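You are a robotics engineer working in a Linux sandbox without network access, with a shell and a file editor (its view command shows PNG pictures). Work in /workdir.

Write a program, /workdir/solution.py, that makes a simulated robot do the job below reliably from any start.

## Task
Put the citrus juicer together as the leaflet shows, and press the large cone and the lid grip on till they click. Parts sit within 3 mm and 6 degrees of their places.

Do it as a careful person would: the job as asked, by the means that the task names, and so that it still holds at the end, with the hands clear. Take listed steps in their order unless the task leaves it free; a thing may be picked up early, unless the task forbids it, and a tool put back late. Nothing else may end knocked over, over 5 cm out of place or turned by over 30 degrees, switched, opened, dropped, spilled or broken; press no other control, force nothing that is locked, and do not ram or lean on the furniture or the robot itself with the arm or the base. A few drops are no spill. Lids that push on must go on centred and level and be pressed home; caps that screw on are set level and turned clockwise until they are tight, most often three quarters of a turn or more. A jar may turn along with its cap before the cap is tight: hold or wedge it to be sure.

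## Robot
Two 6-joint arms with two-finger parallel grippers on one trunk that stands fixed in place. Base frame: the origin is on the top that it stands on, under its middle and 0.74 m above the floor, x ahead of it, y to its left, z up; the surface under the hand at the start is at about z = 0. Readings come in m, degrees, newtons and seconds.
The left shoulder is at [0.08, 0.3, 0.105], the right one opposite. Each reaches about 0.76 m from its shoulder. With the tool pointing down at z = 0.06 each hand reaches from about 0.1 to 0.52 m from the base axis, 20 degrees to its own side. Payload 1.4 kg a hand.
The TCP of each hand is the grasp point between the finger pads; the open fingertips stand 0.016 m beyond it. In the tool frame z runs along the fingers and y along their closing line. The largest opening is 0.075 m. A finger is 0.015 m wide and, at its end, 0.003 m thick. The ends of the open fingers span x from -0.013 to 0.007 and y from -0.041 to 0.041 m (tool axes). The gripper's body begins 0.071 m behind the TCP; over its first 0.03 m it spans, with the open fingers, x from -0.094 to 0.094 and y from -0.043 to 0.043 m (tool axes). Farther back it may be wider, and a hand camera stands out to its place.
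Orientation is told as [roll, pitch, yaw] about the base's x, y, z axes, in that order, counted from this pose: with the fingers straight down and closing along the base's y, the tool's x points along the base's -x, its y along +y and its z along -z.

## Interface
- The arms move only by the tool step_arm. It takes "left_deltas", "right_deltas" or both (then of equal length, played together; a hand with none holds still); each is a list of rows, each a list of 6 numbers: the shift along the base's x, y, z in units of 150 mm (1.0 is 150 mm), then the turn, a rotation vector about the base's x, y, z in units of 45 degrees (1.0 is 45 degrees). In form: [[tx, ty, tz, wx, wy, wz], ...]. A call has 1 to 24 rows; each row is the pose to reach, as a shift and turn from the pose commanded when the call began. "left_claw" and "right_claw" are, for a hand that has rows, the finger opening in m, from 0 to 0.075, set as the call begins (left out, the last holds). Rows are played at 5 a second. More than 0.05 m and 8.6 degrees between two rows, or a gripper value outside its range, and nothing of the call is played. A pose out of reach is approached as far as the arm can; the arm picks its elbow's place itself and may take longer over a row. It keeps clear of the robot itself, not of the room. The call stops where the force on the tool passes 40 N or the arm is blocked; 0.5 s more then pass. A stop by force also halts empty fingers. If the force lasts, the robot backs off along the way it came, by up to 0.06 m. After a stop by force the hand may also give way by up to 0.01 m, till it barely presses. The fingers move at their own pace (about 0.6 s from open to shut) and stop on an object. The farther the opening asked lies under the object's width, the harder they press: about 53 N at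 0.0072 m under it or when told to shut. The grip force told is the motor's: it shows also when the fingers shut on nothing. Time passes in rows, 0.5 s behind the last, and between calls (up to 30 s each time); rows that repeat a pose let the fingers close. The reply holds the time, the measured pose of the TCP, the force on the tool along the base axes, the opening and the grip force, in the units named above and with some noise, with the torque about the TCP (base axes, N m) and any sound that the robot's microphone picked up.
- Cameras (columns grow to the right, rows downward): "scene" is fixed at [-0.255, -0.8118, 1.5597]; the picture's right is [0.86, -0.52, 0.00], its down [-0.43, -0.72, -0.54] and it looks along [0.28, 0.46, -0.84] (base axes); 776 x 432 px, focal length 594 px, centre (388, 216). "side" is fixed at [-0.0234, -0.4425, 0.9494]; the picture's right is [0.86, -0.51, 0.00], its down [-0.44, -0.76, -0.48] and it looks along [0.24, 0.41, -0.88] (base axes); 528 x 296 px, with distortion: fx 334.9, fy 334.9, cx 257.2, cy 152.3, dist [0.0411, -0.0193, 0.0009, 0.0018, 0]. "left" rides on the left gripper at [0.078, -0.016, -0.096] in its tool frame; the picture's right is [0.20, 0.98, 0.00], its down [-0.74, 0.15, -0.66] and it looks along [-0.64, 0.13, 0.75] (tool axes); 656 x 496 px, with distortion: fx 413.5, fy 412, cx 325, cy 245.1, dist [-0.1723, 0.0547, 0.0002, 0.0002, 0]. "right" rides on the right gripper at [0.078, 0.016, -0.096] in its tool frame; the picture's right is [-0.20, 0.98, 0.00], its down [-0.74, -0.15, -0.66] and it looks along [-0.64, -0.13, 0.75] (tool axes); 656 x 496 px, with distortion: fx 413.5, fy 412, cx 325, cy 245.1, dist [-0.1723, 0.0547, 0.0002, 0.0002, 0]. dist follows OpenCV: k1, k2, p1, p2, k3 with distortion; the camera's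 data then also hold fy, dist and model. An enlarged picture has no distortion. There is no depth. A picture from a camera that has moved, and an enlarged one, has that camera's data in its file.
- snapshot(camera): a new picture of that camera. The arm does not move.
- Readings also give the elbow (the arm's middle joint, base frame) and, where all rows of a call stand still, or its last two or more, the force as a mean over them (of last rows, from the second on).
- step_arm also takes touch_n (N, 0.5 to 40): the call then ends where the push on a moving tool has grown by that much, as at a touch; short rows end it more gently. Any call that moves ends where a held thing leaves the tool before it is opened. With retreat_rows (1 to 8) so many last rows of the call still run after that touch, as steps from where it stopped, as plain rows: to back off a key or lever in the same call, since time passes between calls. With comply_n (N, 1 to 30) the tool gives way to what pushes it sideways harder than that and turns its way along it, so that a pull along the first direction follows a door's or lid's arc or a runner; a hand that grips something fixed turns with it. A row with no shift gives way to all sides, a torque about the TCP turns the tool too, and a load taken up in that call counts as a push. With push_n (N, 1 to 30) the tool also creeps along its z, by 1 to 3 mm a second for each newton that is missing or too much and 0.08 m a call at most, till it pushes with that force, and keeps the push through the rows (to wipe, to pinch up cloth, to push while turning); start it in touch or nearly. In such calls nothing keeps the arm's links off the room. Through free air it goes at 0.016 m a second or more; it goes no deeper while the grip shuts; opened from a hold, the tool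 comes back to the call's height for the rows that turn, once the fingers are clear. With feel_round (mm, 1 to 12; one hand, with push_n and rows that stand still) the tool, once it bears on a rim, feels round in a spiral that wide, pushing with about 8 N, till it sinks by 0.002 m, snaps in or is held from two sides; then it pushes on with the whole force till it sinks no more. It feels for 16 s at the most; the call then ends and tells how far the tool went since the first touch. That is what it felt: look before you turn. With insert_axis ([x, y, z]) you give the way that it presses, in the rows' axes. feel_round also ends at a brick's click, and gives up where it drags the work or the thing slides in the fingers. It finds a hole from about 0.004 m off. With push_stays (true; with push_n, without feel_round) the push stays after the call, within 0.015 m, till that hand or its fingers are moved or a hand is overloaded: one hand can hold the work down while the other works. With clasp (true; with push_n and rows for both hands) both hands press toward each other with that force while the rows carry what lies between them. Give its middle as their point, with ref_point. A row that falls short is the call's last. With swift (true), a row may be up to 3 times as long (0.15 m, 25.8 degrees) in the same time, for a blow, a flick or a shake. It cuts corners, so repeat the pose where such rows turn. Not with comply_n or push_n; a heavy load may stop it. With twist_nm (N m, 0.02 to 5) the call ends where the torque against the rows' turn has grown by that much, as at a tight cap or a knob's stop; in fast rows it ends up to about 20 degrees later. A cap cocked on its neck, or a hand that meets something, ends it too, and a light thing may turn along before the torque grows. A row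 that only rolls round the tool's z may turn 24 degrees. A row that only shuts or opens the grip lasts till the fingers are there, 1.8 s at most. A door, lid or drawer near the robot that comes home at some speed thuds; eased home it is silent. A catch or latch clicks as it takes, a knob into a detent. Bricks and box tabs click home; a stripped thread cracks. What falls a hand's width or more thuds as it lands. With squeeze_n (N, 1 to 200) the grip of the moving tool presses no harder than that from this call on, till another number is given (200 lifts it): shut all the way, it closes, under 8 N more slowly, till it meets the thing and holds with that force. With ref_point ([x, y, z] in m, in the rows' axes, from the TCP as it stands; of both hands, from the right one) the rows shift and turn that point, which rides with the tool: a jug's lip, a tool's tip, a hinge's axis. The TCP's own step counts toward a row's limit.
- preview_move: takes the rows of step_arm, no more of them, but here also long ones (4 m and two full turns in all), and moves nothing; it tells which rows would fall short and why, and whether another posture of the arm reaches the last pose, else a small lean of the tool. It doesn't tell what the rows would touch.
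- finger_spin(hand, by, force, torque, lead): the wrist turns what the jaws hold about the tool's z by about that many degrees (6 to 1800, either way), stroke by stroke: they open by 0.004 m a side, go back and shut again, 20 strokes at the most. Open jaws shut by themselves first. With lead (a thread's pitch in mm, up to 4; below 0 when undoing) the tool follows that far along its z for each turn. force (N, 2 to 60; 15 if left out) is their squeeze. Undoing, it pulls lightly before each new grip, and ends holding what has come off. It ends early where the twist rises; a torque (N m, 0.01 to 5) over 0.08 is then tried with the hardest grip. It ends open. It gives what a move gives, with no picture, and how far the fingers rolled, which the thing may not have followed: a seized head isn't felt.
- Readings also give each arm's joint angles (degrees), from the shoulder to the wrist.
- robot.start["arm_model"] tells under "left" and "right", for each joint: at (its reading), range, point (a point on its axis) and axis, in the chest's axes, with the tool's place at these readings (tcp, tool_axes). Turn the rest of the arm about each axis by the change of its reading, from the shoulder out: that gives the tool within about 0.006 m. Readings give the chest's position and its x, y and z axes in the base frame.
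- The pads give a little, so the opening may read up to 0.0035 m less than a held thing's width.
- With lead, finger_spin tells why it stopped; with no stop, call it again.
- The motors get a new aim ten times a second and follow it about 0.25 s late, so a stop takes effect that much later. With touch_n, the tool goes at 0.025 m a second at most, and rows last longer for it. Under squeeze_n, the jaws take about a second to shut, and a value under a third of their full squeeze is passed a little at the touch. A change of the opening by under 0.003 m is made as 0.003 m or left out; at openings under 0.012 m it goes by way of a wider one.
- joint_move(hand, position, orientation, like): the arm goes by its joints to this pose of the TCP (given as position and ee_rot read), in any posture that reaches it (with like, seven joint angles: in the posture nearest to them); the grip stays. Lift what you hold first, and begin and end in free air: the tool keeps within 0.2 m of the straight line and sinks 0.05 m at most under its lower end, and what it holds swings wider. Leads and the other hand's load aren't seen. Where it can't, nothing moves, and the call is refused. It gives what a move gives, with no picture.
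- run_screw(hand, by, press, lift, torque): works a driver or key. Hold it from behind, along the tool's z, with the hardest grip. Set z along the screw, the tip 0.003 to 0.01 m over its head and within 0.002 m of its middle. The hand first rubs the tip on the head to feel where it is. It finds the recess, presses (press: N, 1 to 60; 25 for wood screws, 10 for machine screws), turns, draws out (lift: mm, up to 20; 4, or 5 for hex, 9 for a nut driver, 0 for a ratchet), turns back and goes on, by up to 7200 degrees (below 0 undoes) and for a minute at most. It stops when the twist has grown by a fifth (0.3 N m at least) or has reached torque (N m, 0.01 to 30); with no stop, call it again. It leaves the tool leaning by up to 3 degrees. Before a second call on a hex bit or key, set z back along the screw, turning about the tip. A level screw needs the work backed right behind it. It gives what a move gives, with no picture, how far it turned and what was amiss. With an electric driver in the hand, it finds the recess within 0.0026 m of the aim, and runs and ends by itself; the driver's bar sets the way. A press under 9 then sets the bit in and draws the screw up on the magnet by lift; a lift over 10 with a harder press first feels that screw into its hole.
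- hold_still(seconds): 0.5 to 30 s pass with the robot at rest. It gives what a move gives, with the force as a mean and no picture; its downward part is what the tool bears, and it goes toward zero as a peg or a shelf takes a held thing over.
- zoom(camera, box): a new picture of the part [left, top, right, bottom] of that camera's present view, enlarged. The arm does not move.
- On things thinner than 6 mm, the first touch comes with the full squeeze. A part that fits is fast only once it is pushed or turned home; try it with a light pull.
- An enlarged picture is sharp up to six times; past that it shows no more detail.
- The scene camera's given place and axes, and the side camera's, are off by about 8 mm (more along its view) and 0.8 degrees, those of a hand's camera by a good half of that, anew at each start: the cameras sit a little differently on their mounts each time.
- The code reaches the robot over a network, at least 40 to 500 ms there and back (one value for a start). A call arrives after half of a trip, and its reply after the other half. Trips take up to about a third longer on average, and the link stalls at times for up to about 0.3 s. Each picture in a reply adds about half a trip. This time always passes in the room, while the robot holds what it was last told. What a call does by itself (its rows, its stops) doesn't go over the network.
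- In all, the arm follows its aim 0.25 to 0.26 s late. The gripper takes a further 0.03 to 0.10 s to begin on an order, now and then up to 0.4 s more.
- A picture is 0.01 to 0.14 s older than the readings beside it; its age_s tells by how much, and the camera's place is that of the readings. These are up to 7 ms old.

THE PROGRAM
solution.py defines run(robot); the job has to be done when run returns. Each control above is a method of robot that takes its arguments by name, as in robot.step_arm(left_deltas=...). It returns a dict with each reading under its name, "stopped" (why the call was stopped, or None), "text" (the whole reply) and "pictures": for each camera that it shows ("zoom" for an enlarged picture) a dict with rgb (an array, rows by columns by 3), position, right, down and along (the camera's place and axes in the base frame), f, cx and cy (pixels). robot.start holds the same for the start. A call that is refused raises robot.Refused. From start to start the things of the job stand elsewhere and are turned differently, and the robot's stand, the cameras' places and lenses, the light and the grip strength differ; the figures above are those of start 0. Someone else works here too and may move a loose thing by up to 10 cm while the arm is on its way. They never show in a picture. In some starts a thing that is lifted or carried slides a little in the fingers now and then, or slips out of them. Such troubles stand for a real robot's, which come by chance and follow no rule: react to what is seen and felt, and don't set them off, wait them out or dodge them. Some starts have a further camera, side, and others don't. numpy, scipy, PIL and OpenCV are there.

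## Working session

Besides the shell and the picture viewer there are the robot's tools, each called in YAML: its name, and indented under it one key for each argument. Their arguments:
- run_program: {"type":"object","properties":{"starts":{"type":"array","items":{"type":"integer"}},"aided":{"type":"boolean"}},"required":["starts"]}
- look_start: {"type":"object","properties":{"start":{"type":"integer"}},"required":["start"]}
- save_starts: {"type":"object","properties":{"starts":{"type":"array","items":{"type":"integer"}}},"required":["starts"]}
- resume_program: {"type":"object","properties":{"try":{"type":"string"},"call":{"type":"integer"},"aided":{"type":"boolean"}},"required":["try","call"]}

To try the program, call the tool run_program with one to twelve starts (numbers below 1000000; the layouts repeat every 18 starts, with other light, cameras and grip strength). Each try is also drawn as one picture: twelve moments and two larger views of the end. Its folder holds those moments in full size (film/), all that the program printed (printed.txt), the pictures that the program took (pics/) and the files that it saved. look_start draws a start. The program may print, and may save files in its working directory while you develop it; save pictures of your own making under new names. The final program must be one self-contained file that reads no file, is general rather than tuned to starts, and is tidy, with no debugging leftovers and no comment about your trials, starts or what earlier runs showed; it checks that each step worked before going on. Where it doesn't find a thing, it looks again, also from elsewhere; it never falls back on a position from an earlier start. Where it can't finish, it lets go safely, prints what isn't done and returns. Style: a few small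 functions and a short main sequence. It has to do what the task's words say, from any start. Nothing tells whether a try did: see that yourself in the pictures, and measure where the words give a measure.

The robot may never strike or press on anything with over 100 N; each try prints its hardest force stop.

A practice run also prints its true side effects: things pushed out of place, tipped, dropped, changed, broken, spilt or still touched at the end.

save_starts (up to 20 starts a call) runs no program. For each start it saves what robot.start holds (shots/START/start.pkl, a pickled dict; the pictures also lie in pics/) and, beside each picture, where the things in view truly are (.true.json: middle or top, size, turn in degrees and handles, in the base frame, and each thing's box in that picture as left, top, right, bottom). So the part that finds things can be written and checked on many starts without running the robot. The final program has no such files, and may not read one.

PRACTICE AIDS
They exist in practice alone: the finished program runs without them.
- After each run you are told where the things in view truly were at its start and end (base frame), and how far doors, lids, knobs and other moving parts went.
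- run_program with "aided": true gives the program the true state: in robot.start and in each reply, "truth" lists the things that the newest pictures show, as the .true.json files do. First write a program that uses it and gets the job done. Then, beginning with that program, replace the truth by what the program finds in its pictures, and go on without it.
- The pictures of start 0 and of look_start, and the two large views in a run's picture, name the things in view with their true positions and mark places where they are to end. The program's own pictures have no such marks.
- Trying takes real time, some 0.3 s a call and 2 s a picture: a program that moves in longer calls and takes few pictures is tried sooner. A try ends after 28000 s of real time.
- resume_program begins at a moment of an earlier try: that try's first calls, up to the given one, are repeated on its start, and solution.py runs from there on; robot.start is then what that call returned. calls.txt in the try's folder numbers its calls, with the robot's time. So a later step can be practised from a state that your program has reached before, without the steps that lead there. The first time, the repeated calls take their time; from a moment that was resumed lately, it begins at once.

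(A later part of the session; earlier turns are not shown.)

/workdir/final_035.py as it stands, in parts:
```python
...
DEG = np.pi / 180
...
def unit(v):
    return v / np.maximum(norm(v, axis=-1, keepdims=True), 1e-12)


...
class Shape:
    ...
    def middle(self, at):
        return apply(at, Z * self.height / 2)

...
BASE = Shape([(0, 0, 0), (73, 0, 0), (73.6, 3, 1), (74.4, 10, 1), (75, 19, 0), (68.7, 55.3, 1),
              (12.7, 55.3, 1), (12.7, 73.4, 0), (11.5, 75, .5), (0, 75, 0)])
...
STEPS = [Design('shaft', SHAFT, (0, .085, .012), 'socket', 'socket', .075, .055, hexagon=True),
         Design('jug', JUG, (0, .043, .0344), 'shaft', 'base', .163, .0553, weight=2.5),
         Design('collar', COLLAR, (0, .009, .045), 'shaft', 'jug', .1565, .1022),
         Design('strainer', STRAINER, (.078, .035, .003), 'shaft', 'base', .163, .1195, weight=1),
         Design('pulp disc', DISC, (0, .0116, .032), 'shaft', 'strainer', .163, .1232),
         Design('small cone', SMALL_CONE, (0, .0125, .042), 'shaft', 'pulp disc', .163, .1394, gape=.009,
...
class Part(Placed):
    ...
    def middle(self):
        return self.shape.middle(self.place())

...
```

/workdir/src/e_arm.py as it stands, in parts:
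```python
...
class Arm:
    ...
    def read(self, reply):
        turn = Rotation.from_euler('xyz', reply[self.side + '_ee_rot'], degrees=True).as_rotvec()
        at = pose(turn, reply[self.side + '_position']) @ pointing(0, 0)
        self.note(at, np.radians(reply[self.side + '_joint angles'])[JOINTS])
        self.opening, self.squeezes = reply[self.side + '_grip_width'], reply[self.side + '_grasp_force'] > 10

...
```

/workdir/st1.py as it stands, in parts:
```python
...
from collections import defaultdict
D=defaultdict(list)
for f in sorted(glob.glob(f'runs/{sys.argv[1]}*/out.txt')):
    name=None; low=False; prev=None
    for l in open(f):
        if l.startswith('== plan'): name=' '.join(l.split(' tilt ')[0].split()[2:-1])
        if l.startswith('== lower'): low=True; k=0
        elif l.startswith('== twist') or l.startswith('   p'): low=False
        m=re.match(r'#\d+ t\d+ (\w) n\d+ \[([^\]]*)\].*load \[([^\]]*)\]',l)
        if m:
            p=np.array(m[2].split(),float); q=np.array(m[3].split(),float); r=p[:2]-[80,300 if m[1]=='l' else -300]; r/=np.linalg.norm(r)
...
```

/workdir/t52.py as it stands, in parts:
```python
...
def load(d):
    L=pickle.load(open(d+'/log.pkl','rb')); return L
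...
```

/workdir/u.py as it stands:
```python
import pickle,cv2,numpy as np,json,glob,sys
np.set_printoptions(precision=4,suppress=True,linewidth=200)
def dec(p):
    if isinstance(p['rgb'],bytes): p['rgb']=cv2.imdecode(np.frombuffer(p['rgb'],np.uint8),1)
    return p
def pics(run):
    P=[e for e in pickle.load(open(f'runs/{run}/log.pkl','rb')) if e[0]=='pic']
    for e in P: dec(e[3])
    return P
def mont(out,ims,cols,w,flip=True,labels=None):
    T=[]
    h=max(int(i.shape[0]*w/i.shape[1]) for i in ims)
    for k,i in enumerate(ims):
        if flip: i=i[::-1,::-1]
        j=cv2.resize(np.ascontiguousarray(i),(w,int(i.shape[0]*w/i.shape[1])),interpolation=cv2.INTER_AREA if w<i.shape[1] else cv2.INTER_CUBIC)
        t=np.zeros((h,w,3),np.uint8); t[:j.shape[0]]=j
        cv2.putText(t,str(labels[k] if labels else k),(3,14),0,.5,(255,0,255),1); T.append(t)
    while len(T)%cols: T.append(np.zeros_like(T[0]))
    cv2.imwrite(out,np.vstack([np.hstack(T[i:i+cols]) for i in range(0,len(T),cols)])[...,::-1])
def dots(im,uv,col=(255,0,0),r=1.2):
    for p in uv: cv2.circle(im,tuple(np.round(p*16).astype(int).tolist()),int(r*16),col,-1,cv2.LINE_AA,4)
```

```bash
cd /workdir && python off2.py 032 | head -130
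```

```text
032_start180
  #84 shaft left       centre   shaf 0,0
  #91 shaft left       release  shaf 0,0
  #135 jug left         centre   shaf 0,0 | jug -0,-0
  #142 jug left         release  shaf 0,0 | jug -0,-0
  #183 collar left      centre   shaf 0,0 | jug -0,-0
  #200 collar left      release  shaf 0,0 | jug -0,-0
  #247 strainer right   centre   shaf 0,0 | jug -0,-0 | stra 0,0
  #264 strainer right   release  shaf 0,0 | jug -0,-0 | stra -1,0
  #306 pulp disc left   centre   shaf 0,0 | jug -0,-0 | stra -1,0 | disc 0,0
  #316 pulp disc left   release  shaf 0,0 | jug -0,-0 | stra -1,0 | disc 0,1
  #367 small cone right centre   shaf 0,0 | jug 1,1 | stra 0,0 | disc 0,0 | cone -1,-1
  #374 small cone right release  shaf 0,0 | jug 1,1 | stra 0,0 | disc 0,0 | cone 0,0
  #421 large cone left  centre   shaf 0,0 | jug 1,1 | stra 0,0 | disc 0,1 | cone -1,0 | cone -1,0
  #432 large cone left  release  shaf 0,0 | jug 1,1 | stra 0,0 | disc 0,1 | cone -1,0 | cone -1,0
  #470 lid right        centre   shaf 0,0 | jug 1,1 | stra 0,0 | disc 0,1 | cone -1,0 | cone -1,0 | lid 0,0
  #477 lid right        release  shaf 0,0 | jug 1,1 | stra 0,0 | disc 0,1 | cone -1,0 | cone -1,0 | lid 0,0
  #520 lid grip right   centre   shaf 0,0 | jug 1,1 | stra 0,0 | disc 0,1 | cone -1,0 | cone -1,0 | lid 0,0
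  #535 lid grip right   release  shaf 0,0 | jug 1,1 | stra 0,0 | disc 0,1 | cone -1,0 | cone -1,0 | lid -1,0
032_start190
  #103 shaft left       centre   shaf 0,0
  #110 shaft left       release  shaf 0,0
  #160 jug left         centre   shaf 0,0 | jug 0,1
  #177 jug left         release  shaf 0,0 | jug -1,-0
  #224 collar right     centre   shaf 0,0 | jug -1,-0
  #231 collar right     release  shaf 0,0 | jug -1,-0
  #279 strainer right   centre   shaf 0,0 | jug -1,-0 | stra -1,0
  #286 strainer right   release  shaf 0,0 | jug -1,-0 | stra 0,0
  #328 pulp disc left   centre   shaf -1,0 | jug -1,-0 | stra -1,0 | disc -1,0
  #335 pulp disc left   release  shaf -1,0 | jug -1,-0 | stra -1,0 | disc -1,0
  #372 small cone left  centre   shaf -1,0 | jug -1,-0 | stra -1,0 | disc -2,0 | cone -1,0
  #379 small cone left  release  shaf -1,0 | jug -1,-0 | stra -1,0 | disc -2,0 | cone -1,0
  #423 large cone left  centre   shaf -1,0 | jug -1,-0 | stra -1,0 | disc -2,1 | cone -1,1 | cone -1,1
  #431 large cone left  release  shaf -1,0 | jug -1,-0 | stra -1,0 | disc -2,1 | cone -1,1 | cone -1,1
  #473 lid right        centre   shaf -1,0 | jug -1,-0 | stra -1,0 | disc -2,1 | cone -1,1 | cone -1,1 | lid -2,-1
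  #480 lid right        release  shaf -1,0 | jug -1,-0 | stra -1,0 | disc -2,1 | cone -1,1 | cone -1,1 | lid -1,0
  #527 lid grip right   centre   shaf -1,0 | jug -1,-0 | stra -1,0 | disc -2,1 | cone -1,1 | cone -1,1 | lid -1,0
  #535 lid grip right   release  shaf -1,0 | jug -1,-0 | stra -1,0 | disc -2,1 | cone -1,1 | cone -1,1 | lid -1,0
032_start191
  #158 shaft right      release  shaf 0,1
  #239 jug left         centre   shaf 0,0 | jug -1,0
  #256 jug left         release  shaf 0,0 | jug -1,0
  #301 collar left      centre   shaf 0,0 | jug -1,0
  #314 collar left      release  shaf 0,0 | jug -1,0
  #359 strainer right   centre   shaf -1,0 | jug -1,0 | stra -2,-1
  #366 strainer right   release  shaf -1,0 | jug -1,0 | stra -2,0
  #404 pulp disc left   centre   shaf 0,0 | jug -1,0 | stra -1,0 | disc -1,-1
  #411 pulp disc left   release  shaf 0,0 | jug -1,0 | stra -1,0 | disc -1,-1
  #460 small cone left  centre   shaf -1,-1 | jug 0,-1 | stra 0,-1 | disc 0,-1 | cone -2,-1
  #470 small cone left  release  shaf 0,0 | jug 0,-1 | stra 0,-1 | disc 0,-1 | cone -1,-1
  #516 large cone left  centre   shaf 0,0 | jug 0,-1 | stra 0,-1 | disc 0,-1 | cone -2,0 | cone -2,0
  #521 large cone left  release  shaf -1,0 | jug 0,-1 | stra 0,-1 | disc 0,-1 | cone -1,0 | cone -1,0
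  #561 lid left         centre   shaf -1,0 | jug 0,-1 | stra 0,-1 | disc 0,-1 | cone -1,0 | cone -1,0 | lid 0,-1
  #571 lid left         release  shaf -1,0 | jug 0,-1 | stra 0,-1 | disc 0,-1 | cone -1,0 | cone -1,0 | lid -1,-1
  #619 lid grip right   centre   shaf -1,0 | jug 0,-1 | stra 0,-1 | disc -1,-1 | cone -2,0 | cone -2,0 | lid -1,-1
  #634 lid grip right   release  shaf -1,0 | jug 0,-1 | stra 0,-1 | disc -1,-1 | cone -2,0 | cone -2,0 | lid -1,-1
032_start192
  #117 shaft left       centre   shaf 0,0
  #124 shaft left       release  shaf 0,0
  #181 jug left         centre   shaf 0,0 | jug -0,0
  #198 jug left         release  shaf 0,0 | jug -0,-1
  #238 collar left      centre   shaf 0,0 | jug -0,-1
  #245 collar left      release  shaf 0,0 | jug -0,-1
  #294 strainer right   centre   shaf 0,0 | jug -0,-1 | stra 1,0
  #301 strainer right   release  shaf 0,0 | jug -0,-1 | stra 1,0
  #352 pulp disc left   centre   shaf 0,0 | jug -0,-1 | stra 1,0 | disc 1,1
  #368 pulp disc left   release  shaf 0,0 | jug -0,-1 | stra 1,0 | disc 0,1
  #413 small cone left  centre   shaf 0,1 | jug 1,-1 | stra 0,0 | disc 0,0 | cone -1,2
  #423 small cone left  release  shaf 0,0 | jug 1,-1 | stra 0,0 | disc 0,0 | cone -1,1
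  #469 large cone left  centre   shaf 0,1 | jug -0,0 | stra 0,1 | disc 0,2 | cone 0,2 | cone 0,2
  #483 large cone left  release  shaf 0,1 | jug -0,0 | stra 0,1 | disc 0,2 | cone 0,1 | cone 0,1
  #524 lid right        centre   shaf 0,1 | jug -0,0 | stra 0,1 | disc 0,2 | cone 0,1 | cone 0,1 | lid 0,1
  #541 lid right        release  shaf 0,1 | jug -0,0 | stra 0,1 | disc 0,2 | cone 0,1 | cone 0,1 | lid 0,1
  #589 lid grip right   centre   shaf 0,1 | jug -0,0 | stra 0,1 | disc 0,2 | cone 0,1 | cone 0,1 | lid 0,1
  #604 lid grip right   release  shaf 0,1 | jug -0,0 | stra 0,1 | disc 0,2 | cone 0,1 | cone 0,1 | lid 0,1
032_start193
  #86 shaft left       centre   shaf 0,0
  #93 shaft left       release  shaf 0,0
  #144 jug left         centre   shaf 0,0 | jug 0,-0
  #157 jug left         release  shaf 0,0 | jug 0,-1
  #201 collar left      centre   shaf 0,0 | jug 0,-1
  #208 collar left      release  shaf 0,0 | jug 0,-1
  #254 strainer right   centre   shaf 0,0 | jug 0,-1 | stra 0,0
  #261 strainer right   release  shaf 0,0 | jug 0,-1 | stra 0,0
  #300 pulp disc left   centre   shaf 1,0 | jug 0,-1 | stra 0,0 | disc 1,1
  #313 pulp disc left   release  shaf 0,0 | jug 0,-1 | stra 0,0 | disc 0,0
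  #358 small cone left  centre   shaf 1,0 | jug 1,-1 | stra 1,-1 | disc 1,-1 | cone 0,0
  #375 small cone left  release  shaf 0,-1 | jug 1,-1 | stra 1,-1 | disc 0,-1 | cone -1,-1
  #427 large cone left  centre   shaf 0,0 | jug 1,-1 | stra 0,-1 | disc 0,-1 | cone -1,-1 | cone -1,0
  #432 large cone left  release  shaf 0,0 | jug 1,-1 | stra 0,-1 | disc 0,-1 | cone -1,-1 | cone -1,-1
  #472 lid right        centre   shaf 0,0 | jug 1,-1 | stra 0,-1 | disc 0,-1 | cone -1,-1 | cone -1,-1 | lid 0,-2
  #488 lid right        release  shaf 0,0 | jug 1,-1 | stra 0,-1 | disc 0,-1 | cone -1,-1 | cone -1,-1 | lid 0,-1
  #533 lid grip right   centre   shaf 0,0 | jug 1,-1 | stra 0,-1 | disc 0,-1 | cone -1,-1 | cone -1,-1 | lid -1,-1
  #538 lid grip right   release  shaf 0,0 | jug 1,-1 | stra 0,-1 | disc 0,-1 | cone -1,-1 | cone -1,-1 | lid -1,-1
032_start194
  #62 shaft left       centre   shaf 0,-1
  #69 shaft left       release  shaf 0,-1
  #119 jug left         centre   shaf 0,0 | jug -0,-0
  #126 jug left         release  shaf 0,0 | jug 1,-0
  #167 collar left      centre   shaf 0,-1 | jug 1,-1
  #184 collar left      release  shaf 0,0 | jug 1,-1
  #234 strainer left    centre   shaf 0,0 | jug 1,-1 | stra -1,-1
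  #241 strainer left    release  shaf 0,0 | jug 1,-1 | stra -1,0
  #278 pulp disc left   centre   shaf 0,0 | jug -0,-0 | stra 0,-1 | disc -1,-1
  #288 pulp disc left   release  shaf 0,0 | jug -0,-0 | stra 0,-1 | disc -1,-1
  #325 small cone left  centre   shaf 0,0 | jug 1,-0 | stra 0,-1 | disc 0,0 | cone -1,0
  #335 small cone left  release  shaf 0,-1 | jug 1,-0 | stra 0,-1 | disc 0,0 | cone 0,-1
  #380 large cone left  centre   shaf 0,0 | jug 1,-0 | stra 0,0 | disc 0,0 | cone 0,0 | cone 0,0
  #394 large cone left  release  shaf 0,0 | jug 1,-0 | stra 0,0 | disc 0,0 | cone 0,-1 | cone 0,-1
  #434 lid left         centre   shaf 0,0 | jug 1,-0 | stra 0,0 | disc 0,0 | cone 0,-1 | cone 0,-1 | lid 2,-1
  #451 lid left         release  shaf 0,0 | jug 1,-0 | stra 0,0 | disc 0,0 | cone 0,-1 | cone 0,-1 | lid 0,-1
  #492 lid grip left    centre   shaf 0,0 | jug 1,-0 | stra 0,0 | disc 0,0 | cone 0,-1 | cone 0,-1 | lid 0,-1
  #507 lid grip left    release  shaf 0,0 | jug 1,-0 | stra 0,0 | disc 0,0 | cone 0,-1 | cone 0,-1 | lid -1,-1
032_start195
  #103 shaft left       centre   shaf 1,0
  #110 shaft left       release  shaf 0,1
  #162 jug left         centre   shaf 0,0 | jug -0,0
  #169 jug left         release  shaf 0,0 | jug -0,0
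  #206 collar left      centre   shaf 0,0 | jug -0,0
  #213 collar left      release  shaf 0,0 | jug -0,0
  #258 strainer right   centre   shaf 0,0 | jug -0,0 | stra 1,0
  #265 strainer right   release  shaf 0,0 | jug -0,0 | stra 1,0
  #308 pulp disc left   centre   shaf 1,0 | jug -0,0 | stra 0,0 | disc 2,0
  #325 pulp disc left   release  shaf 0,0 | jug -0,0 | stra 0,0 | disc 0,1
  #367 small cone left  centre   shaf 0,0 | jug 1,-1 | stra 1,0 | disc 1,0 | cone 0,0
  #383 small cone left  release  shaf 0,0 | jug 1,-1 | stra 1,0 | disc 1,0 | cone 0,-1
  #432 large cone left  centre   shaf 0,0 | jug 1,-1 | stra 1,0 | disc 1,0 | cone 0,0 | cone 0,0
  #443 large cone left  release  shaf 0,0 | jug 1,-1 | stra 1,0 | disc 1,0 | cone 0,0 | cone 0,0
  #483 lid right        centre   shaf 0,0 | jug 1,-1 | stra 1,0 | disc 1,0 | cone 0,0 | cone 0,0 | lid 0,-1
  #493 lid right        release  shaf 0,0 | jug 1,-1 | stra 1,0 | disc 1,0 | cone 0,0 | cone 0,0 | lid 0,0Exception ignored on flushing sys.stdout:
BrokenPipeError: [Errno 32] Broken pipe
```

```bash
cd /workdir && cat > t62.py <<'EOF'
# mean true offsets of the stack after each release, and the estimate's error at the end of each centre
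import pickle,glob,sys,re,numpy as np
from collections import defaultdict
np.set_printoptions(precision=1,suppress=True,linewidth=200)
N=['drive shaft','juice jug','green collar','white strainer','pulp disc','small cone','large cone','juicer lid','lid grip']
S=['shaft','jug','collar','strainer','pulp disc','small cone','large cone','lid','lid grip']
A=defaultdict(list); E=defaultdict(list); END=[]
def offs(T):
    b=np.array(T['juicer motor base']['centre']); o=np.full((9,2),np.nan)
    for i,k in enumerate(N):
        if k not in T: continue
        c=np.array(T[k]['centre'])-b
        if 'jug' in k: c[:2]-=.019*np.array([np.cos(np.radians(T[k]['yaw'])),np.sin(np.radians(T[k]['yaw']))])
        if np.hypot(*c[:2])<.008: o[i]=c[:2]*1e3
    return o
for run in sys.argv[1:]:
  for d in sorted(glob.glob(f'runs/{run}*')):
    try: L=pickle.load(open(d+'/log.pkl','rb'))
    except Exception: continue
    T={}; H={}
    for e in L:
        if e[0]=='call':
            for t in e[4].get('truth') or []: T[t['name']]=t
            H[e[1]]=dict(T)
    END.append(offs(T))
    n=0; part=''; pend=None; state=None; last={}
    for l in open(d+'/out.txt'):
        if l.startswith('#'): n=int(l.split()[0][1:])
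        if l.startswith('== plan'): part=' '.join(l.split(' tilt ')[0].split()[2:])
        if l.startswith('== '):
            if state=='centre':
                for k,v in last.items(): E[part,k].append(v)
            last={}
            was=state; state=l.split()[1]
            if state in('centre',) or (state=='release' and was=='centre'): pend=state
        m=re.match(r'   p\d+ (\w) ([\w ]+): ok.* true \[(.*?)\] est \[(.*?)\]',l)
        if m and state=='centre':
            last[m[2]]=np.r_[np.array(m[3].split(),float)[:2],np.array(m[4].split(),float)]
        if pend and l.startswith('   p'):
            A[part,pend].append(offs(H[min(n+1,max(H))])); pend=None
import warnings; warnings.simplefilter('ignore')
print('mean x of', S)
for p in S:
    for w in('centre','release'):
        a=np.array(A[p,w]); print(f'{p:11}{w:8}',len(a),np.nanmean(a[:,:,0],0),' rms',np.sqrt(np.nanmean((a**2).sum(2),0)))
END=np.array(END); r=np.hypot(*END.transpose(2,0,1))
print('end',np.nanmean(END,0).T, np.sqrt(np.nanmean(r**2,0)))
print(np.sort(np.nanmax(r,1)))
EOF
python t62.py 026 027 029 030 032; grep -n -A14 '== centre' runs/032_start199/out.txt | tail -70 | cut -c1-190
```

```text
mean x of ['shaft', 'jug', 'collar', 'strainer', 'pulp disc', 'small cone', 'large cone', 'lid', 'lid grip']
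533-   p131 r pulp disc: ok 0.81 n28 inn [ 0.4  0.1 -0. ] 0.4 sd 0.8 err [-9.5  1.7 -0.2] tilt 0.5/0 true [ -1.   -1.  123.2] est [ 0.6 -0.4]
534-== release left base
535-#326 t669 l n2 [380.4  10.1 146. ] F [1 1 0] w 30.7 load [  0.6   0.  122.7] [0.  0.4] 
536-#327 t671 l n6 [380.5  10.2 146. ] F [-1  0  1] w 51.6  
537-#328 t674 l n12 [380.7  10.  202.8] F [-2  2 -2] w 51.6  
538-   p132 l strainer: ok 0.63 n227 inn [-0.2 -0.5  0. ] 0.0 sd 1.4 err [-9.6  1.3 -0. ] tilt 0.3/0 true [ -1.    0.  119.5] est [0.5 0.1]
--
611:== centre right
612-   p148 l strainer: ok 0.57 n247 inn [ 0.6 -0.2  1.4] 0.1 sd 0.7 err [-10.5   1.6  -0.2] tilt 0.3/0 true [  0.    0.  119.5] est [0.7 0.3]
613-   p148 l small cone: ok 0.65 n155 inn [ 0.4 -0.1  1.3] 0.2 sd 0.7 err [-9.7  0.3 -0.2] tilt 0.3/1 true [ -2.    0.  139.6] est [-0.5 -1. ]
614-   p149 r strainer: ok 0.72 n209 inn [-0.7  0.1 -0.4] 0.1 sd 0.7 err [-10.4   1.5  -0.3] tilt 0.2/0 true [  0.    0.  119.5] est [0.8 0.2]
615-   p149 r small cone: ok 0.69 n172 inn [ 0.1 -0.2  1.3] 0.4 sd 0.6 err [-9.9  0.5 -0.2] tilt 0.2/1 true [ -2.    0.  139.6] est [-0.7 -0.8]
616-#376 t780 r n6 [381.3   2.  163.8] F [-2 -2 -2] w 39.7 load [ -0.1   0.5 139.7] [-0.4 -0.3] 
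617-   p150 l strainer: ok 0.56 n248 inn [ 0.2 -0.3  1. ] 0.1 sd 0.7 err [-10.3   1.5  -0.3] tilt 0.2/0 true [  0.    0.  119.5] est [0.8 0.2]
618-   p150 l small cone: ok 0.67 n155 inn [-0.8 -0.3  1.4] 0.2 sd 0.8 err [-9.7  1.3  0.1] tilt 0.4/1 true [ -2.    0.  139.6] est [-0.5 -0.1]
619-   p151 r strainer: ok 0.71 n208 inn [ 0.9  0.4 -0.4] 0.1 sd 0.6 err [-10.5   1.6  -0.3] tilt 0.2/0 true [  0.    0.  119.5] est [0.7 0.3]
620-   p151 r small cone: ok 0.63 n172 inn [ 0.  -0.1  1.5] 0.2 sd 0.7 err [-10.5   0.9   0.2] tilt 0.3/1 true [ -2.    0.  139.6] est [-1.3 -0.5]
621-#379 t783 r n6 [381.9   1.8 164.1] F [2 1 1] w 39.7 load [  0.6  -0.1 140.1] [-0.6 -0.2] 
622-   p152 l strainer: ok 0.57 n249 inn [ 0.2 -0.5  1. ] 0.1 sd 0.7 err [-10.5   1.6  -0.3] tilt 0.2/0 true [  0.    0.  119.5] est [0.8 0.3]
623-   p152 l small cone: ok 0.66 n155 inn [-0.1 -0.4  1.4] 0.1 sd 0.8 err [-9.9  1.1 -0.6] tilt 0.7/1 true [ -1.    0.  140.6] est [ 0.3 -0.3]
624-   p153 r strainer: ok 0.71 n207 inn [ 0.7  0.6 -0.4] 0.1 sd 0.6 err [-10.5   1.7  -0.3] tilt 0.3/0 true [  0.    0.  119.5] est [0.7 0.3]
625-   p153 r small cone: ok 0.64 n172 inn [ 0.2 -0.2  1.5] 0.3 sd 0.7 err [-10.5   1.2  -0.3] tilt 0.6/1 true [ -1.    0.  140.6] est [-0.3 -0.2]
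--
700:== centre left
701-   p170 l strainer: ok 0.63 n188 inn [-0.3 -0.6 -0.2] 0.1 sd 1.4 err [-9.7  1.7 -0.6] tilt 0.3/0 true [ -1.    0.  119.5] est [0.5 0.4]
702-   p170 l large cone: ok 0.68 n140 inn [ 0.  -0.   0.5] 0.6 sd 0.7 err [-9.1  1.9 -0.8] tilt 0.6/0 true [ -2.   -1.  142.3] est [ 0.  -0.4]
703-   p171 r strainer: ok 0.74 n170 inn [0.  0.3 0.8] 0.0 sd 1.1 err [-9.5  1.7 -0.4] tilt 0.3/0 true [ -1.    0.  119.5] est [0.6 0.4]
704-   p171 r large cone: ok 0.83 n63 inn [ 0.6  0.5 -0. ] 0.1 sd 0.8 err [-9.1  2.2 -0.5] tilt 0.6/0 true [ -2.   -1.  142.3] est [ 0.  -0.2]
705-== release left base
706-#436 t890 l n2 [379.2   9.8 160.9] F [-1  0 -1] w 56.8 load [  0.3  -0.1 141.7] [-0.5  0.3] 
707-#437 t892 l n6 [379.5  10.1 160.9] F [0 1 0] w 74.8  
708-#438 t895 l n15 [379.4  10.5 236.8] F [-3  2 -2] w 74.8  
709-   p172 l small cone: NO 0.00 n0 inn [0. 0. 0.] 0.0 sd 1.5 err [-8.1  3.  -0.7] tilt 0.5/0 true [ -2.   -1.  139.6] est [1.  0.6]
710-   p172 l large cone: ok 0.69 n109 inn [-0.7  0.1 -1.1] 1.5 sd 2.7 err [-9.9  2.5 -0.8] tilt 1.8/0 true [ -2.   -1.  142.3] est [-0.8  0.1]
711-   p173 r small cone: NO 0.00 n0 inn [0. 0. 0.] 0.0 sd 0.7 err [-8.1  3.  -0.7] tilt 0.5/0 true [ -2.   -1.  139.6] est [1.  0.6]
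712-   p173 r large cone: ok 0.75 n168 inn [-1.1 -0.5  2.4] 1.9 sd 1.6 err [-8.8  2.1 -0.9] tilt 0.5/0 true [ -2.   -1.  142.3] est [ 0.3 -0.3]
713-== seek  
714-== examine  lid
--
771:== centre right
772-   p188 l strainer: ok 0.43 n235 inn [ 0.1 -0.1  0.2] 0.1 sd 0.6 err [-9.1  1.5 -0.7] tilt 0.2/0 true [ -1.    0.  119.5] est [1.1 0.2]
773-   p188 l lid: ok 0.44 n366 inn [ 0.6 -0.2  0.9] 0.0 sd 0.7 err [-10.    2.   -0.5] tilt 0.5/1 true [  0.    0.  153.5] est [1.1 0.7]
774-   p189 r strainer: ok 0.52 n132 inn [-0.2  0.2 -0.1] 0.2 sd 0.7 err [-9.   1.5 -0.7] tilt 0.2/0 true [ -1.    0.  119.5] est [1.1 0.2]
775-   p189 r lid: ok 0.43 n307 inn [-0.   0.1 -0.1] 0.2 sd 0.6 err [-10.1   2.   -0.5] tilt 0.6/1 true [  0.    0.  153.5] est [1.1 0.6]
776-#476 t972 r n6 [378.9   1.3 233.8] F [ 0  0 -1] w 12.5 load [  2.    1.3 153. ] [-0.5 -0.4] 
777-   p190 l strainer: ok 0.43 n236 inn [ 0. -0.  0.] 0.1 sd 0.7 err [-9.   1.5 -0.7] tilt 0.2/0 true [ -1.    0.  119.5] est [1.1 0.2]
778-   p190 l lid: ok 0.44 n365 inn [-0.4 -0.2  0.4] 0.1 sd 0.8 err [-9.6  2.1 -0.7] tilt 0.5/1 true [  0.    0.  153.5] est [1.5 0.8]
779-   p191 r strainer: ok 0.47 n132 inn [ 0.1  0.2 -0.1] 0.3 sd 0.6 err [-9.   1.5 -0.7] tilt 0.2/0 true [ -1.    0.  119.5] est [1.1 0.2]
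780-   p191 r lid: ok 0.45 n305 inn [0.1 0.  0.2] 0.1 sd 0.7 err [-10.5   2.   -0.4] tilt 0.5/1 true [  0.    0.  153.5] est [0.6 0.6]
781-#479 t974 r n6 [378.9   1.1 233.8] F [0 0 0] w 12.5 load [  1.8   0.9 153.1] [-0.5 -0.4] 
782-   p192 l strainer: ok 0.43 n235 inn [ 0.1 -0.1  0.1] 0.1 sd 0.8 err [-9.   1.5 -0.7] tilt 0.2/0 true [ -1.    0.  119.5] est [1.1 0.2]
783-   p192 l lid: ok 0.44 n365 inn [-0.  -0.3  0.4] 0.2 sd 0.8 err [-8.7  2.  -0.8] tilt 0.5/1 true [ -1.    0.  153.5] est [1.4 0.7]
784-   p193 r strainer: ok 0.46 n133 inn [ 0.   0.1 -0.1] 0.2 sd 0.6 err [-9.   1.5 -0.7] tilt 0.2/0 true [ -1.    0.  119.5] est [1.2 0.2]
785-   p193 r lid: ok 0.45 n306 inn [-0.   0.   0.1] 0.1 sd 0.7 err [-9.6  1.9 -0.5] tilt 0.5/1 true [ -1.    0.  153.5] est [0.6 0.5]
--
909:== centre right
910-   p218 l strainer: ok 0.43 n168 inn [ 0.3 -0.1  0.4] 0.2 sd 1.4 err [-8.8  1.7 -0.9] tilt 0.2/0 true [ -1.    0.  119.5] est [1.5 0.5]
911-   p218 l lid grip: ok 0.82 n115 inn [-0.7  0.9  1.4] 0.6 sd 1.1 err [-7.9  2.4 -1.9] tilt 1.2/0 true [ -2.   0. 214.] est [1.3 1.1]
912-   p219 r strainer: ok 0.43 n139 inn [-0.7  0.8 -0.8] 0.3 sd 1.3 err [-8.6  1.8 -1.3] tilt 0.2/0 true [ -1.    0.  119.5] est [1.6 0.6]
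913-   p219 r lid grip: ok 0.86 n170 inn [ 0.  -0.   0.9] 1.3 sd 0.6 err [-8.5  2.4 -1.4] tilt 0.7/0 true [ -2.   0. 214.] est [0.7 1.1]
914-#574 t1192 r n6 [379.8   3.5 238.1] F [2 0 1] w 30.7 load [  1.2   1.2 213.6] [-0.8 -0.6] 
915-   p220 l strainer: ok 0.42 n168 inn [ 0.  -0.1  0.1] 0.1 sd 0.9 err [-8.6  1.8 -1.3] tilt 0.2/0 true [ -1.    0.  119.5] est [1.6 0.7]
916-   p220 l lid grip: ok 0.80 n130 inn [ 0.1 -1.   0.7] 0.4 sd 0.9 err [-8.2  2.5 -1.1] tilt 0.9/0 true [ -2.   0. 214.] est [1.  1.2]
917-   p221 r strainer: ok 0.46 n141 inn [-0.1  1.7 -1. ] 0.2 sd 0.7 err [-8.6  1.8 -1.2] tilt 0.2/0 true [ -1.    0.  119.5] est [1.7 0.6]
918-   p221 r lid grip: ok 0.87 n170 inn [-0.   0.2  0.5] 0.9 sd 0.7 err [-9.   2.5 -0.7] tilt 0.5/0 true [ -2.   0. 214.] est [0.2 1.2]
919-#577 t1194 r n6 [379.9   3.2 237.9] F [0 1 0] w 30.7 load [  1.3   1.  213.3] [-0.5 -0.2] 
920-   p222 l strainer: ok 0.42 n167 inn [-0.  -0.2  0.2] 0.1 sd 0.8 err [-8.5  1.8 -1.2] tilt 0.2/0 true [ -1.    0.  119.5] est [1.7 0.6]
921-   p222 l lid grip: ok 0.83 n129 inn [ 0.1 -0.7  0.8] 0.4 sd 0.9 err [-8.   2.3 -1.2] tilt 0.5/0 true [ -2.   0. 214.] est [1.2 1. ]
922-   p223 r strainer: ok 0.48 n142 inn [-0.2  1.3 -1. ] 0.2 sd 0.6 err [-8.5  1.8 -1.1] tilt 0.2/0 true [ -1.    0.  119.5] est [1.7 0.6]
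923-   p223 r lid grip: ok 0.85 n170 inn [-0.   0.2  0.6] 0.7 sd 0.7 err [-8.9  2.6 -0.9] tilt 0.3/0 true [ -2.   0. 214.] est [0.2 1.2]Traceback (most recent call last):
  File "/workdir/t62.py", line 45, in <module>
    a=np.array(A[p,w]); print(f'{p:11}{w:8}',len(a),np.nanmean(a[:,:,0],0),' rms',np.sqrt(np.nanmean((a**2).sum(2),0)))
                                                               ~^^^^^^^
IndexError: too many indices for array: array is 1-dimensional, but 3 were indexed
```

```bash
cd /workdir && python - <<'EOF'
s=open('t62.py').read()
s=s.replace("        a=np.array(A[p,w]); print(","        a=np.array(A[p,w])\n        if a.ndim==3: print(")
s+='''
for k,v in E.items():
    v=np.array(v); print(k,len(v),'true',v[:,:2].mean(0),'est',v[:,2:].mean(0),'est-true',(v[:,2:]-v[:,:2]).mean(0),(v[:,2:]-v[:,:2]).std(0))
'''
s=s.replace("if l.startswith('== plan'): part=' '.join(l.split(' tilt ')[0].split()[2:])","if l.startswith('== plan'): part=' '.join(l.split(' tilt ')[0].split()[2:-1])")
open('t62.py','w').write(s)
EOF
python t62.py 026 027 029 030 032
```

```text
mean x of ['shaft', 'jug', 'collar', 'strainer', 'pulp disc', 'small cone', 'large cone', 'lid', 'lid grip']
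shaft      centre   59 [-0.1  nan  nan  nan  nan  nan  nan  nan  nan]  rms [0.8 nan nan nan nan nan nan nan nan]
shaft      release  59 [-0.1  nan  nan  nan  nan  nan  nan  nan  nan]  rms [0.6 nan nan nan nan nan nan nan nan]
jug        centre   60 [-0.1 -0.2  nan  nan  nan  nan  nan  nan  nan]  rms [0.4 1.  nan nan nan nan nan nan nan]
jug        release  60 [-0.1 -0.2  nan  nan  nan  nan  nan  nan  nan]  rms [0.4 0.9 nan nan nan nan nan nan nan]
collar     centre   60 [-0.2 -0.3 -0.3  nan  nan  nan  nan  nan  nan]  rms [0.6 1.  1.1 nan nan nan nan nan nan]
collar     release  60 [-0.  -0.3 -0.3  nan  nan  nan  nan  nan  nan]  rms [0.4 1.  0.9 nan nan nan nan nan nan]
strainer   centre   60 [ 0.  -0.3 -0.4 -0.2  nan  nan  nan  nan  nan]  rms [0.6 1.  1.  1.1 nan nan nan nan nan]
strainer   release  60 [-0.  -0.3 -0.4 -0.3  nan  nan  nan  nan  nan]  rms [0.6 1.  1.  1.  nan nan nan nan nan]
pulp disc  centre   60 [ 0.1 -0.3 -0.5 -0.4 -0.1  nan  nan  nan  nan]  rms [0.8 1.  1.  1.1 1.5 nan nan nan nan]
pulp disc  release  60 [ 0.  -0.3 -0.5 -0.4 -0.2  nan  nan  nan  nan]  rms [0.6 1.  1.  1.1 1.2 nan nan nan nan]
small cone centre   59 [-0.1  0.3  0.3  0.3  0.1 -0.6  nan  nan  nan]  rms [0.9 1.  1.  1.  1.3 1.7 nan nan nan]
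small cone release  59 [-0.1  0.3  0.3  0.3  0.1 -0.3  nan  nan  nan]  rms [0.9 1.  1.  1.  1.3 1.4 nan nan nan]
large cone centre   59 [-0.3  0.1 -0.1 -0.3 -0.7 -0.7 -0.7  nan  nan]  rms [1.1 1.  1.  1.2 1.8 2.  2.  nan nan]
large cone release  59 [-0.3  0.1 -0.1 -0.3 -0.6 -0.7 -0.7  nan  nan]  rms [1.1 1.  1.  1.2 1.7 1.8 1.8 nan nan]
lid        centre   59 [-0.3  0.1 -0.1 -0.3 -0.6 -0.7 -0.7 -0.4  nan]  rms [1.  1.  1.  1.2 1.7 1.8 1.8 1.7 nan]
lid        release  59 [-0.3  0.1 -0.1 -0.3 -0.6 -0.7 -0.7 -0.5  nan]  rms [1.  1.  1.  1.2 1.7 1.8 1.8 1.4 nan]
lid grip   centre   58 [-0.3  0.1 -0.1 -0.2 -0.6 -0.6 -0.6 -0.4 -0.5]  rms [1.  1.  1.  1.1 1.7 1.7 1.7 1.8 1.6]
lid grip   release  58 [-0.3  0.1 -0.1 -0.2 -0.6 -0.6 -0.6 -0.6 -0.5]  rms [1.  1.  1.  1.1 1.7 1.7 1.7 1.7 1.9]
end [[-0.3  0.1 -0.1 -0.2 -0.6 -0.7 -0.7 -0.6 -0.5]
 [ 0.  -0.  -0.   0.   0.1 -0.1 -0.1 -0.2 -0.3]] [1.  1.  1.  1.1 1.7 1.7 1.7 1.7 1.9]
[1.  1.  1.  1.  1.1 1.2 1.4 1.4 1.4 1.4 1.4 1.4 1.4 1.4 1.4 1.4 1.4 1.4 1.4 1.4 1.4 1.5 1.6 1.6 1.7 2.  2.  2.  2.  2.  2.  2.  2.  2.2 2.2 2.2 2.2 2.2 2.2 2.2 2.2 2.2 2.2 2.2 2.2 2.2 2.2 2.2 2.2
 2.2 2.2 2.8 2.8 3.  3.  3.2 3.2 3.2 3.2 7.6]
('shaft', 'base') 23 true [0. 0.] est [0. 0.] est-true [0. 0.] [0. 0.]
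('shaft', 'shaft') 23 true [-0.3 -0.1] est [ 0. -0.] est-true [0.3 0.1] [0.4 0.4]
('jug', 'jug') 24 true [-0.5 -0.1] est [0.2 0.1] est-true [0.7 0.2] [0.8 0.7]
('jug', 'base') 24 true [0. 0.] est [0. 0.] est-true [0. 0.] [0. 0.]
('collar', 'collar') 24 true [-0.3 -0.1] est [-0.1 -0.1] est-true [0.2 0. ] [0.5 0.5]
('collar', 'base') 24 true [0. 0.] est [0. 0.] est-true [0. 0.] [0. 0.]
('strainer', 'strainer') 24 true [-0.5 -0.2] est [-0.  -0.1] est-true [0.5 0.1] [0.8 0.6]
('pulp disc', 'strainer') 24 true [-0.5 -0. ] est [0.2 0.2] est-true [0.7 0.2] [0.5 0.7]
('pulp disc', 'pulp disc') 24 true [-0.5  0.1] est [0.3 0. ] est-true [ 0.8 -0.1] [0.5 0.6]
('small cone', 'strainer') 23 true [ 0.1 -0.2] est [0.5 0.1] est-true [0.3 0.3] [0.7 0.7]
('small cone', 'small cone') 23 true [-0.7 -0.2] est [0.1 0.1] est-true [0.8 0.3] [0.8 0.8]
('large cone', 'strainer') 23 true [-0.3 -0.1] est [0.5 0. ] est-true [0.8 0.1] [0.6 0.7]
('large cone', 'large cone') 23 true [-0.7 -0.2] est [ 0.2 -0. ] est-true [1.  0.1] [0.7 0.7]
('lid', 'strainer') 23 true [-0.3 -0.1] est [0.7 0.2] est-true [0.9 0.2] [0.6 0.7]
('lid', 'lid') 23 true [-0.5 -0.3] est [ 0.4 -0.2] est-true [0.9 0.1] [0.7 0.7]
('lid grip', 'lid grip') 23 true [-1.  -0.3] est [0.3 0.1] est-true [1.3 0.4] [0.7 0.8]
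('strainer', 'base') 22 true [0. 0.] est [0. 0.] est-true [0. 0.] [0. 0.]
('lid grip', 'strainer') 22 true [-0.2 -0.1] est [0.9 0.2] est-true [1.1 0.3] [0.6 0.6]
```

```bash
cd /workdir
cp -r src src_old10; cat > t63.py <<'EOF'
# residuals of fits of stacked parts against truth, relative to the believed base, in the camera's axes
import pickle,glob,sys,numpy as np
from collections import defaultdict
exec(open('final_035.py').read())
np.set_printoptions(precision=2,suppress=True,linewidth=200)
TN={'base': 'juicer motor base', 'shaft': 'drive shaft', 'jug': 'juice jug', 'collar': 'green collar', 'strainer': 'white strainer', 'pulp disc': 'pulp disc', 'small cone': 'small cone', 'large cone': 'large cone', 'lid': 'juicer lid', 'lid grip': 'lid grip'}
SH={d.name:d.shape for d in STEPS}|{'base':BASE}; SEAT={d.name:d.seat for d in STEPS}|{'base':0}
R=defaultdict(list); TILT=[]
for run in sys.argv[1:]:
  for d in sorted(glob.glob(f'runs/{run}*')):
    L=pickle.load(open(d+'/log.pkl','rb')); base=None; P={}; nb=0
    for e in L:
        if e[0]=='pic': P[e[1]]=(e[2],e[3]['truth'])
        if e[0]=='fit' and e[2] in TN:
            f=e[3]; cam,T=P[e[1]]; name=e[2]
            if name=='base': base=f['guess']; nb+=1
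            if base is None or nb<6 or cam=='scene' or TN[name] not in T: continue
            t=T[TN[name]]; c=np.array(t['centre'])-T[TN['base']]['centre']
            if name=='jug': c[:2]-=.019*np.array([np.cos(np.radians(t['yaw'])),np.sin(np.radians(t['yaw']))])
            z=SEAT[name]+SH[name].height/2
            if norm(c[:2])>.005 or abs(c[2]+.0375-z)>.002 or f['score']<SH[name].sure: continue
            true=base[:3,3]+np.r_[c[:2],0]+base[:3,2]*z
            m=SH[name].middle(f['at']); ray=unit(true-f['cam'][:3,3]); right=unit(np.cross(ray,Z)); up=np.cross(right,ray)
            ax=np.array([right,up,ray]); fw=np.cross(Z,right)
            if norm(m-true)>.01: continue
            R[name,'held' if f['carrier']==cam else 'seen'].append(np.r_[ax@(m-true)*1e3, (f['at'][:3,2]-base[:3,2])@right/DEG,(f['at'][:3,2]-base[:3,2])@fw/DEG,norm(true-f['cam'][:3,3])*1e3,np.arcsin(-ray[2])/DEG,f['score']])
    TILT.append(base[:2,2]/DEG)
print('base tilt',np.mean(TILT,0),np.std(TILT,0))
print('right up deep | lean right, lean away | dist slope score')
for k in sorted(R,key=lambda k:(list(TN).index(k[0]),k[1])):
    v=np.array(R[k]); print(f'{k[0]:11}{k[1]} {len(v):4}',np.median(v,0),' sd',1.48*np.median(abs(v-np.median(v,0)),0)[:5])
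EOF
python t63.py 030 032
```

```text
base tilt [0.06 0.12] [0.09 0.09]
right up deep | lean right, lean away | dist slope score
base       seen  888 [ -0.02   0.02   0.06   0.01   0.14 335.77  42.15   0.76]  sd [0.21 0.23 0.32 0.14 0.21]
shaft      held   50 [ -0.05   0.25   0.82   0.01  -0.46 146.47  36.43   0.7 ]  sd [0.42 0.44 0.7  0.23 0.53]
shaft      seen  657 [ -0.06   0.27   0.76   0.01   0.22 316.78  28.64   0.69]  sd [0.54 0.69 0.72 0.22 0.47]
jug        held   85 [ -0.39   0.7   -0.24  -0.1   -0.33 133.85  20.18   0.4 ]  sd [0.61 0.54 0.93 0.21 0.22]
jug        seen  375 [  0.01   0.48   1.31  -0.1   -0.14 322.82  38.37   0.44]  sd [0.8  0.62 1.14 0.38 0.41]
collar     held   72 [ -0.06   0.18   0.66   0.1   -0.15 134.01  25.61   0.83]  sd [0.53 0.39 0.52 0.18 0.4 ]
collar     seen  264 [ -0.02  -0.03   0.76  -0.02   0.24 318.07  25.88   0.79]  sd [0.69 0.48 0.68 0.27 0.42]
strainer   held   58 [  0.2    1.38   0.69   0.12  -0.76 159.96  24.72   0.69]  sd [0.46 0.46 0.8  0.23 0.19]
strainer   seen 1110 [ -0.26   0.15   1.35  -0.01  -0.02 305.9   27.29   0.68]  sd [0.82 0.51 0.93 0.13 0.12]
pulp disc  held   81 [ -0.48   0.4    0.85  -0.09  -0.2  133.25  25.55   0.75]  sd [0.77 0.39 0.65 0.23 0.36]
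pulp disc  seen  344 [  0.05   0.13   0.87  -0.08   0.13 308.57  23.95   0.82]  sd [0.89 0.5  0.67 0.16 0.18]
small cone held   80 [ -0.82   0.34   1.74   0.09  -0.05 128.49  19.3    0.72]  sd [0.68 0.4  0.54 0.31 0.36]
small cone seen  325 [ -0.24   0.4    1.48  -0.05  -0.27 301.    23.62   0.74]  sd [0.97 0.52 1.38 0.29 0.32]
large cone held   84 [ -0.78  -1.02   1.56  -0.01   0.08 125.99  10.03   0.72]  sd [0.74 0.64 0.66 0.22 0.36]
large cone seen  302 [ -0.1   -0.91   2.04  -0.13  -0.03 305.46  30.13   0.69]  sd [0.88 0.62 0.91 0.26 0.37]
lid        held   51 [  0.27   0.5    0.95  -0.    -0.46 143.41  24.9    0.43]  sd [0.59 0.6  0.61 0.12 0.27]
lid        seen  371 [ -0.37  -0.3    1.69   0.06  -0.01 298.24  27.64   0.47]  sd [1.03 0.69 0.83 0.21 0.23]
lid grip   held   80 [  0.51  -0.25   2.6    0.07  -0.14 134.2   13.89   0.79]  sd [1.16 0.82 0.64 0.24 0.34]
lid grip   seen  149 [ -0.66  -0.44   2.88   0.2   -0.15 295.8   16.1    0.75]  sd [1.28 0.69 0.94 0.4  0.55]
```

```bash
cd /workdir && python - <<'EOF'
s=open('t63.py').read()
s=s.replace("R=defaultdict(list);","R=defaultdict(list); PP=defaultdict(dict);")
s=s.replace("    TILT.append","            PP[d,e[1]][name]=R[name,'held' if f['carrier']==cam else 'seen'][-1]\n    TILT.append")
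s=s[:s.index("print('base tilt'")]+'''
D=defaultdict(list)
for v in PP.values():
    ks=list(v)
    for a,b in zip(ks,ks[1:]): D[a,b,v[a][5]>220].append(np.r_[(v[b]-v[a])[:5],v[a][5:7]])
for k in sorted(D):
    v=np.array(D[k])
    if len(v)>15: print(f'{str(k):38}{len(v):4}',np.median(v,0),' sd',1.48*np.median(abs(v-np.median(v,0)),0)[:5])
'''
open('t64.py','w').write(s)
EOF
python t64.py 030 032; cat show.py; grep -n 'strainer: ok' runs/032_start199/out.txt | sed -n '40,44p' | cut -c1-60
```

```text
('base', 'collar', np.False_)           26 [ -0.28   0.78   0.49   0.15   0.07 177.24  47.74]  sd [0.6  0.58 0.48 0.26 0.58]
('base', 'collar', np.True_)            41 [  0.12   0.13   0.4   -0.4   -0.51 355.45  36.15]  sd [0.52 0.43 0.64 0.4  0.38]
('base', 'jug', np.False_)              62 [ -0.23   0.59  -0.51  -0.14  -0.35 164.63  40.69]  sd [0.62 0.62 0.91 0.2  0.22]
('base', 'jug', np.True_)              129 [  0.22   0.9    1.31  -0.25  -0.43 380.92  45.72]  sd [0.7  0.84 1.4  0.5  0.42]
('base', 'shaft', np.False_)            50 [ -0.05   0.3    0.86   0.02  -0.45 197.98  53.47]  sd [0.43 0.41 1.07 0.23 0.57]
('base', 'shaft', np.True_)             98 [  0.05   0.15   0.59   0.12  -0.17 345.77  39.79]  sd [0.62 0.57 0.88 0.4  0.38]
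('base', 'strainer', np.True_)          66 [  0.06   1.39   1.33   0.31  -0.6  413.11  34.36]  sd [0.44 0.74 0.94 0.48 0.34]
('collar', 'shaft', np.True_)           72 [ -0.04   0.8   -0.49  -0.     0.24 379.1   25.24]  sd [0.59 1.19 1.12 0.16 0.53]
('jug', 'collar', np.False_)            48 [  0.1   -0.56  -0.26  -0.02   0.29 164.03  39.65]  sd [1.1  0.58 1.71 0.31 0.66]
('jug', 'collar', np.True_)             48 [ -0.47  -0.24   0.16   0.08   0.09 323.56  27.44]  sd [0.82 0.81 1.12 0.27 0.38]
('jug', 'shaft', np.False_)             72 [  0.1   -0.33  -0.95  -0.14   0.89 187.58  49.84]  sd [0.96 0.66 1.09 0.62 0.69]
('jug', 'shaft', np.True_)              72 [ -0.42  -0.35  -0.63   0.12   0.11 323.45  27.51]  sd [0.51 0.57 1.06 0.22 0.42]
('large cone', 'strainer', np.False_)   53 [  0.18   1.04  -0.49   0.19  -0.01 166.11  35.  ]  sd [0.59 0.47 0.37 0.26 0.28]
('large cone', 'strainer', np.True_)    86 [  0.05   0.93  -1.02   0.08   0.13 305.41  30.  ]  sd [0.42 0.38 0.88 0.25 0.39]
('lid', 'lid grip', np.False_)          44 [  0.23   0.69   1.25   0.12  -0.23 152.72  32.56]  sd [0.51 0.61 0.86 0.3  0.53]
('lid', 'lid grip', np.True_)           43 [  0.05   1.     1.61   0.29   0.   308.02  22.14]  sd [0.34 1.19 1.81 0.59 0.79]
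('pulp disc', 'shaft', np.False_)       47 [  0.     0.01  -0.39   0.09   0.39 179.4   46.56]  sd [0.57 0.46 0.43 0.37 0.31]
('pulp disc', 'shaft', np.True_)        53 [ -0.31  -0.02  -0.4    0.07   0.13 313.02  23.91]  sd [0.61 0.29 0.45 0.26 0.43]
('pulp disc', 'small cone', np.False_)  46 [  0.05   0.11   0.51   0.15  -0.43 161.52  39.42]  sd [0.49 0.47 0.72 0.23 0.57]
('pulp disc', 'small cone', np.True_)   40 [  0.09   0.77   1.91  -0.01  -0.12 313.17  23.81]  sd [0.43 0.32 1.26 0.29 0.21]
('shaft', 'base', np.False_)            38 [  0.12  -0.65  -0.59   0.15  -0.03 144.46  27.97]  sd [0.5  0.83 0.69 0.15 0.32]
('shaft', 'base', np.True_)             24 [ -0.03   0.    -0.26   0.04   0.34 333.8   36.86]  sd [0.33 0.25 0.26 0.07 0.18]
('small cone', 'large cone', np.False_)  23 [ -0.2   -0.53   0.6   -0.11   0.47 128.3   14.98]  sd [0.55 0.25 0.36 0.25 0.24]
('small cone', 'large cone', np.True_)  38 [ -0.01  -0.25   1.33  -0.13   0.42 313.41  23.68]  sd [0.4  0.72 1.29 0.37 0.3 ]
('strainer', 'large cone', np.False_)   61 [  0.02  -1.05   1.16   0.08   0.14 135.9   23.51]  sd [0.38 0.3  0.52 0.18 0.5 ]
('strainer', 'large cone', np.True_)    61 [ -0.03  -0.56   0.19  -0.23  -0.16 323.68  27.39]  sd [0.5  0.15 0.51 0.21 0.24]
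('strainer', 'lid', np.False_)          18 [  0.23   0.3   -0.07   0.06  -0.39 171.1   40.32]  sd [0.32 0.37 0.38 0.2  0.2 ]
('strainer', 'lid', np.True_)           78 [ -0.05   0.32   0.1    0.46  -0.06 323.63  35.19]  sd [0.47 0.43 0.51 0.55 0.21]
('strainer', 'lid grip', np.False_)     38 [  0.22  -0.77   1.38  -0.05  -0.19 174.09  39.34]  sd [0.34 0.38 0.54 0.36 0.46]
('strainer', 'lid grip', np.True_)      34 [ -0.08  -0.26   0.58   0.39  -0.45 329.58  30.09]  sd [0.61 0.39 0.72 0.83 0.43]
('strainer', 'pulp disc', np.False_)   105 [  0.19   0.21   0.06  -0.01  -0.02 131.33  24.5 ]  sd [0.42 0.29 0.36 0.18 0.29]
('strainer', 'pulp disc', np.True_)    105 [  0.2   -0.03  -1.49  -0.25   0.24 306.11  20.33]  sd [0.39 0.34 0.78 0.31 0.16]
('strainer', 'shaft', np.True_)         75 [  0.07  -0.22  -1.48   0.08   0.36 305.98  20.36]  sd [0.38 0.37 0.94 0.16 0.97]
('strainer', 'small cone', np.False_)   57 [  0.03   0.04   1.22   0.09  -0.02 138.49  28.12]  sd [0.53 0.22 0.41 0.38 0.27]
('strainer', 'small cone', np.True_)    57 [  0.11   0.59  -0.44  -0.48  -0.21 309.79  22.41]  sd [0.5  0.22 1.01 0.32 0.31]
# show.py run cols width pics...  -> v/a.png with fits drawn
from u import *
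def load(run): return pickle.load(open(glob.glob(f'runs/{run}*/log.pkl')[0],'rb'))
def rgb(p): return cv2.imdecode(np.frombuffer(p['jpg'],np.uint8),1)
if __name__=='__main__':
    L=load(sys.argv[1]); P={e[1]:e for e in L if e[0]=='pic'}; ims=[]; lab=[]
    for a in sys.argv[4:]:
        i=int(a.rstrip('r')); im=rgb(P[i][3]); im=(255*(im/max(np.percentile(im,99),60)).clip(0,1)**.7).astype(np.uint8); t=f'{i}{P[i][2][0]}'
        for e in L:
            if e[0]=='fit' and e[1]==i and a[-1]!='r': dots(im,e[3]['uv'].clip(-50,2000),(255,0,0),1.3); t+=f" {e[2][:5]} {e[3]['score']:.2f}"
        ims.append(im); lab.append(t)
    mont('v/a.png',ims,int(sys.argv[2]),int(sys.argv[3]),labels=lab)
624:   p153 r strainer: ok 0.71 n207 inn [ 0.7  0.6 -0.4] 0.
660:   p161 r strainer: ok 0.69 n242 inn [ 1.3 -0.3  1.4] 0.
701:   p170 l strainer: ok 0.63 n188 inn [-0.3 -0.6 -0.2] 0.
703:   p171 r strainer: ok 0.74 n170 inn [0.  0.3 0.8] 0.0 s
736:   p179 l strainer: ok 0.60 n228 inn [-0.3 -0.8  0.5] 0.
```

```bash
cd /workdir && python show.py 032_start199 3 520 148 149 170 171 218 219
```

```text
(no output)
```

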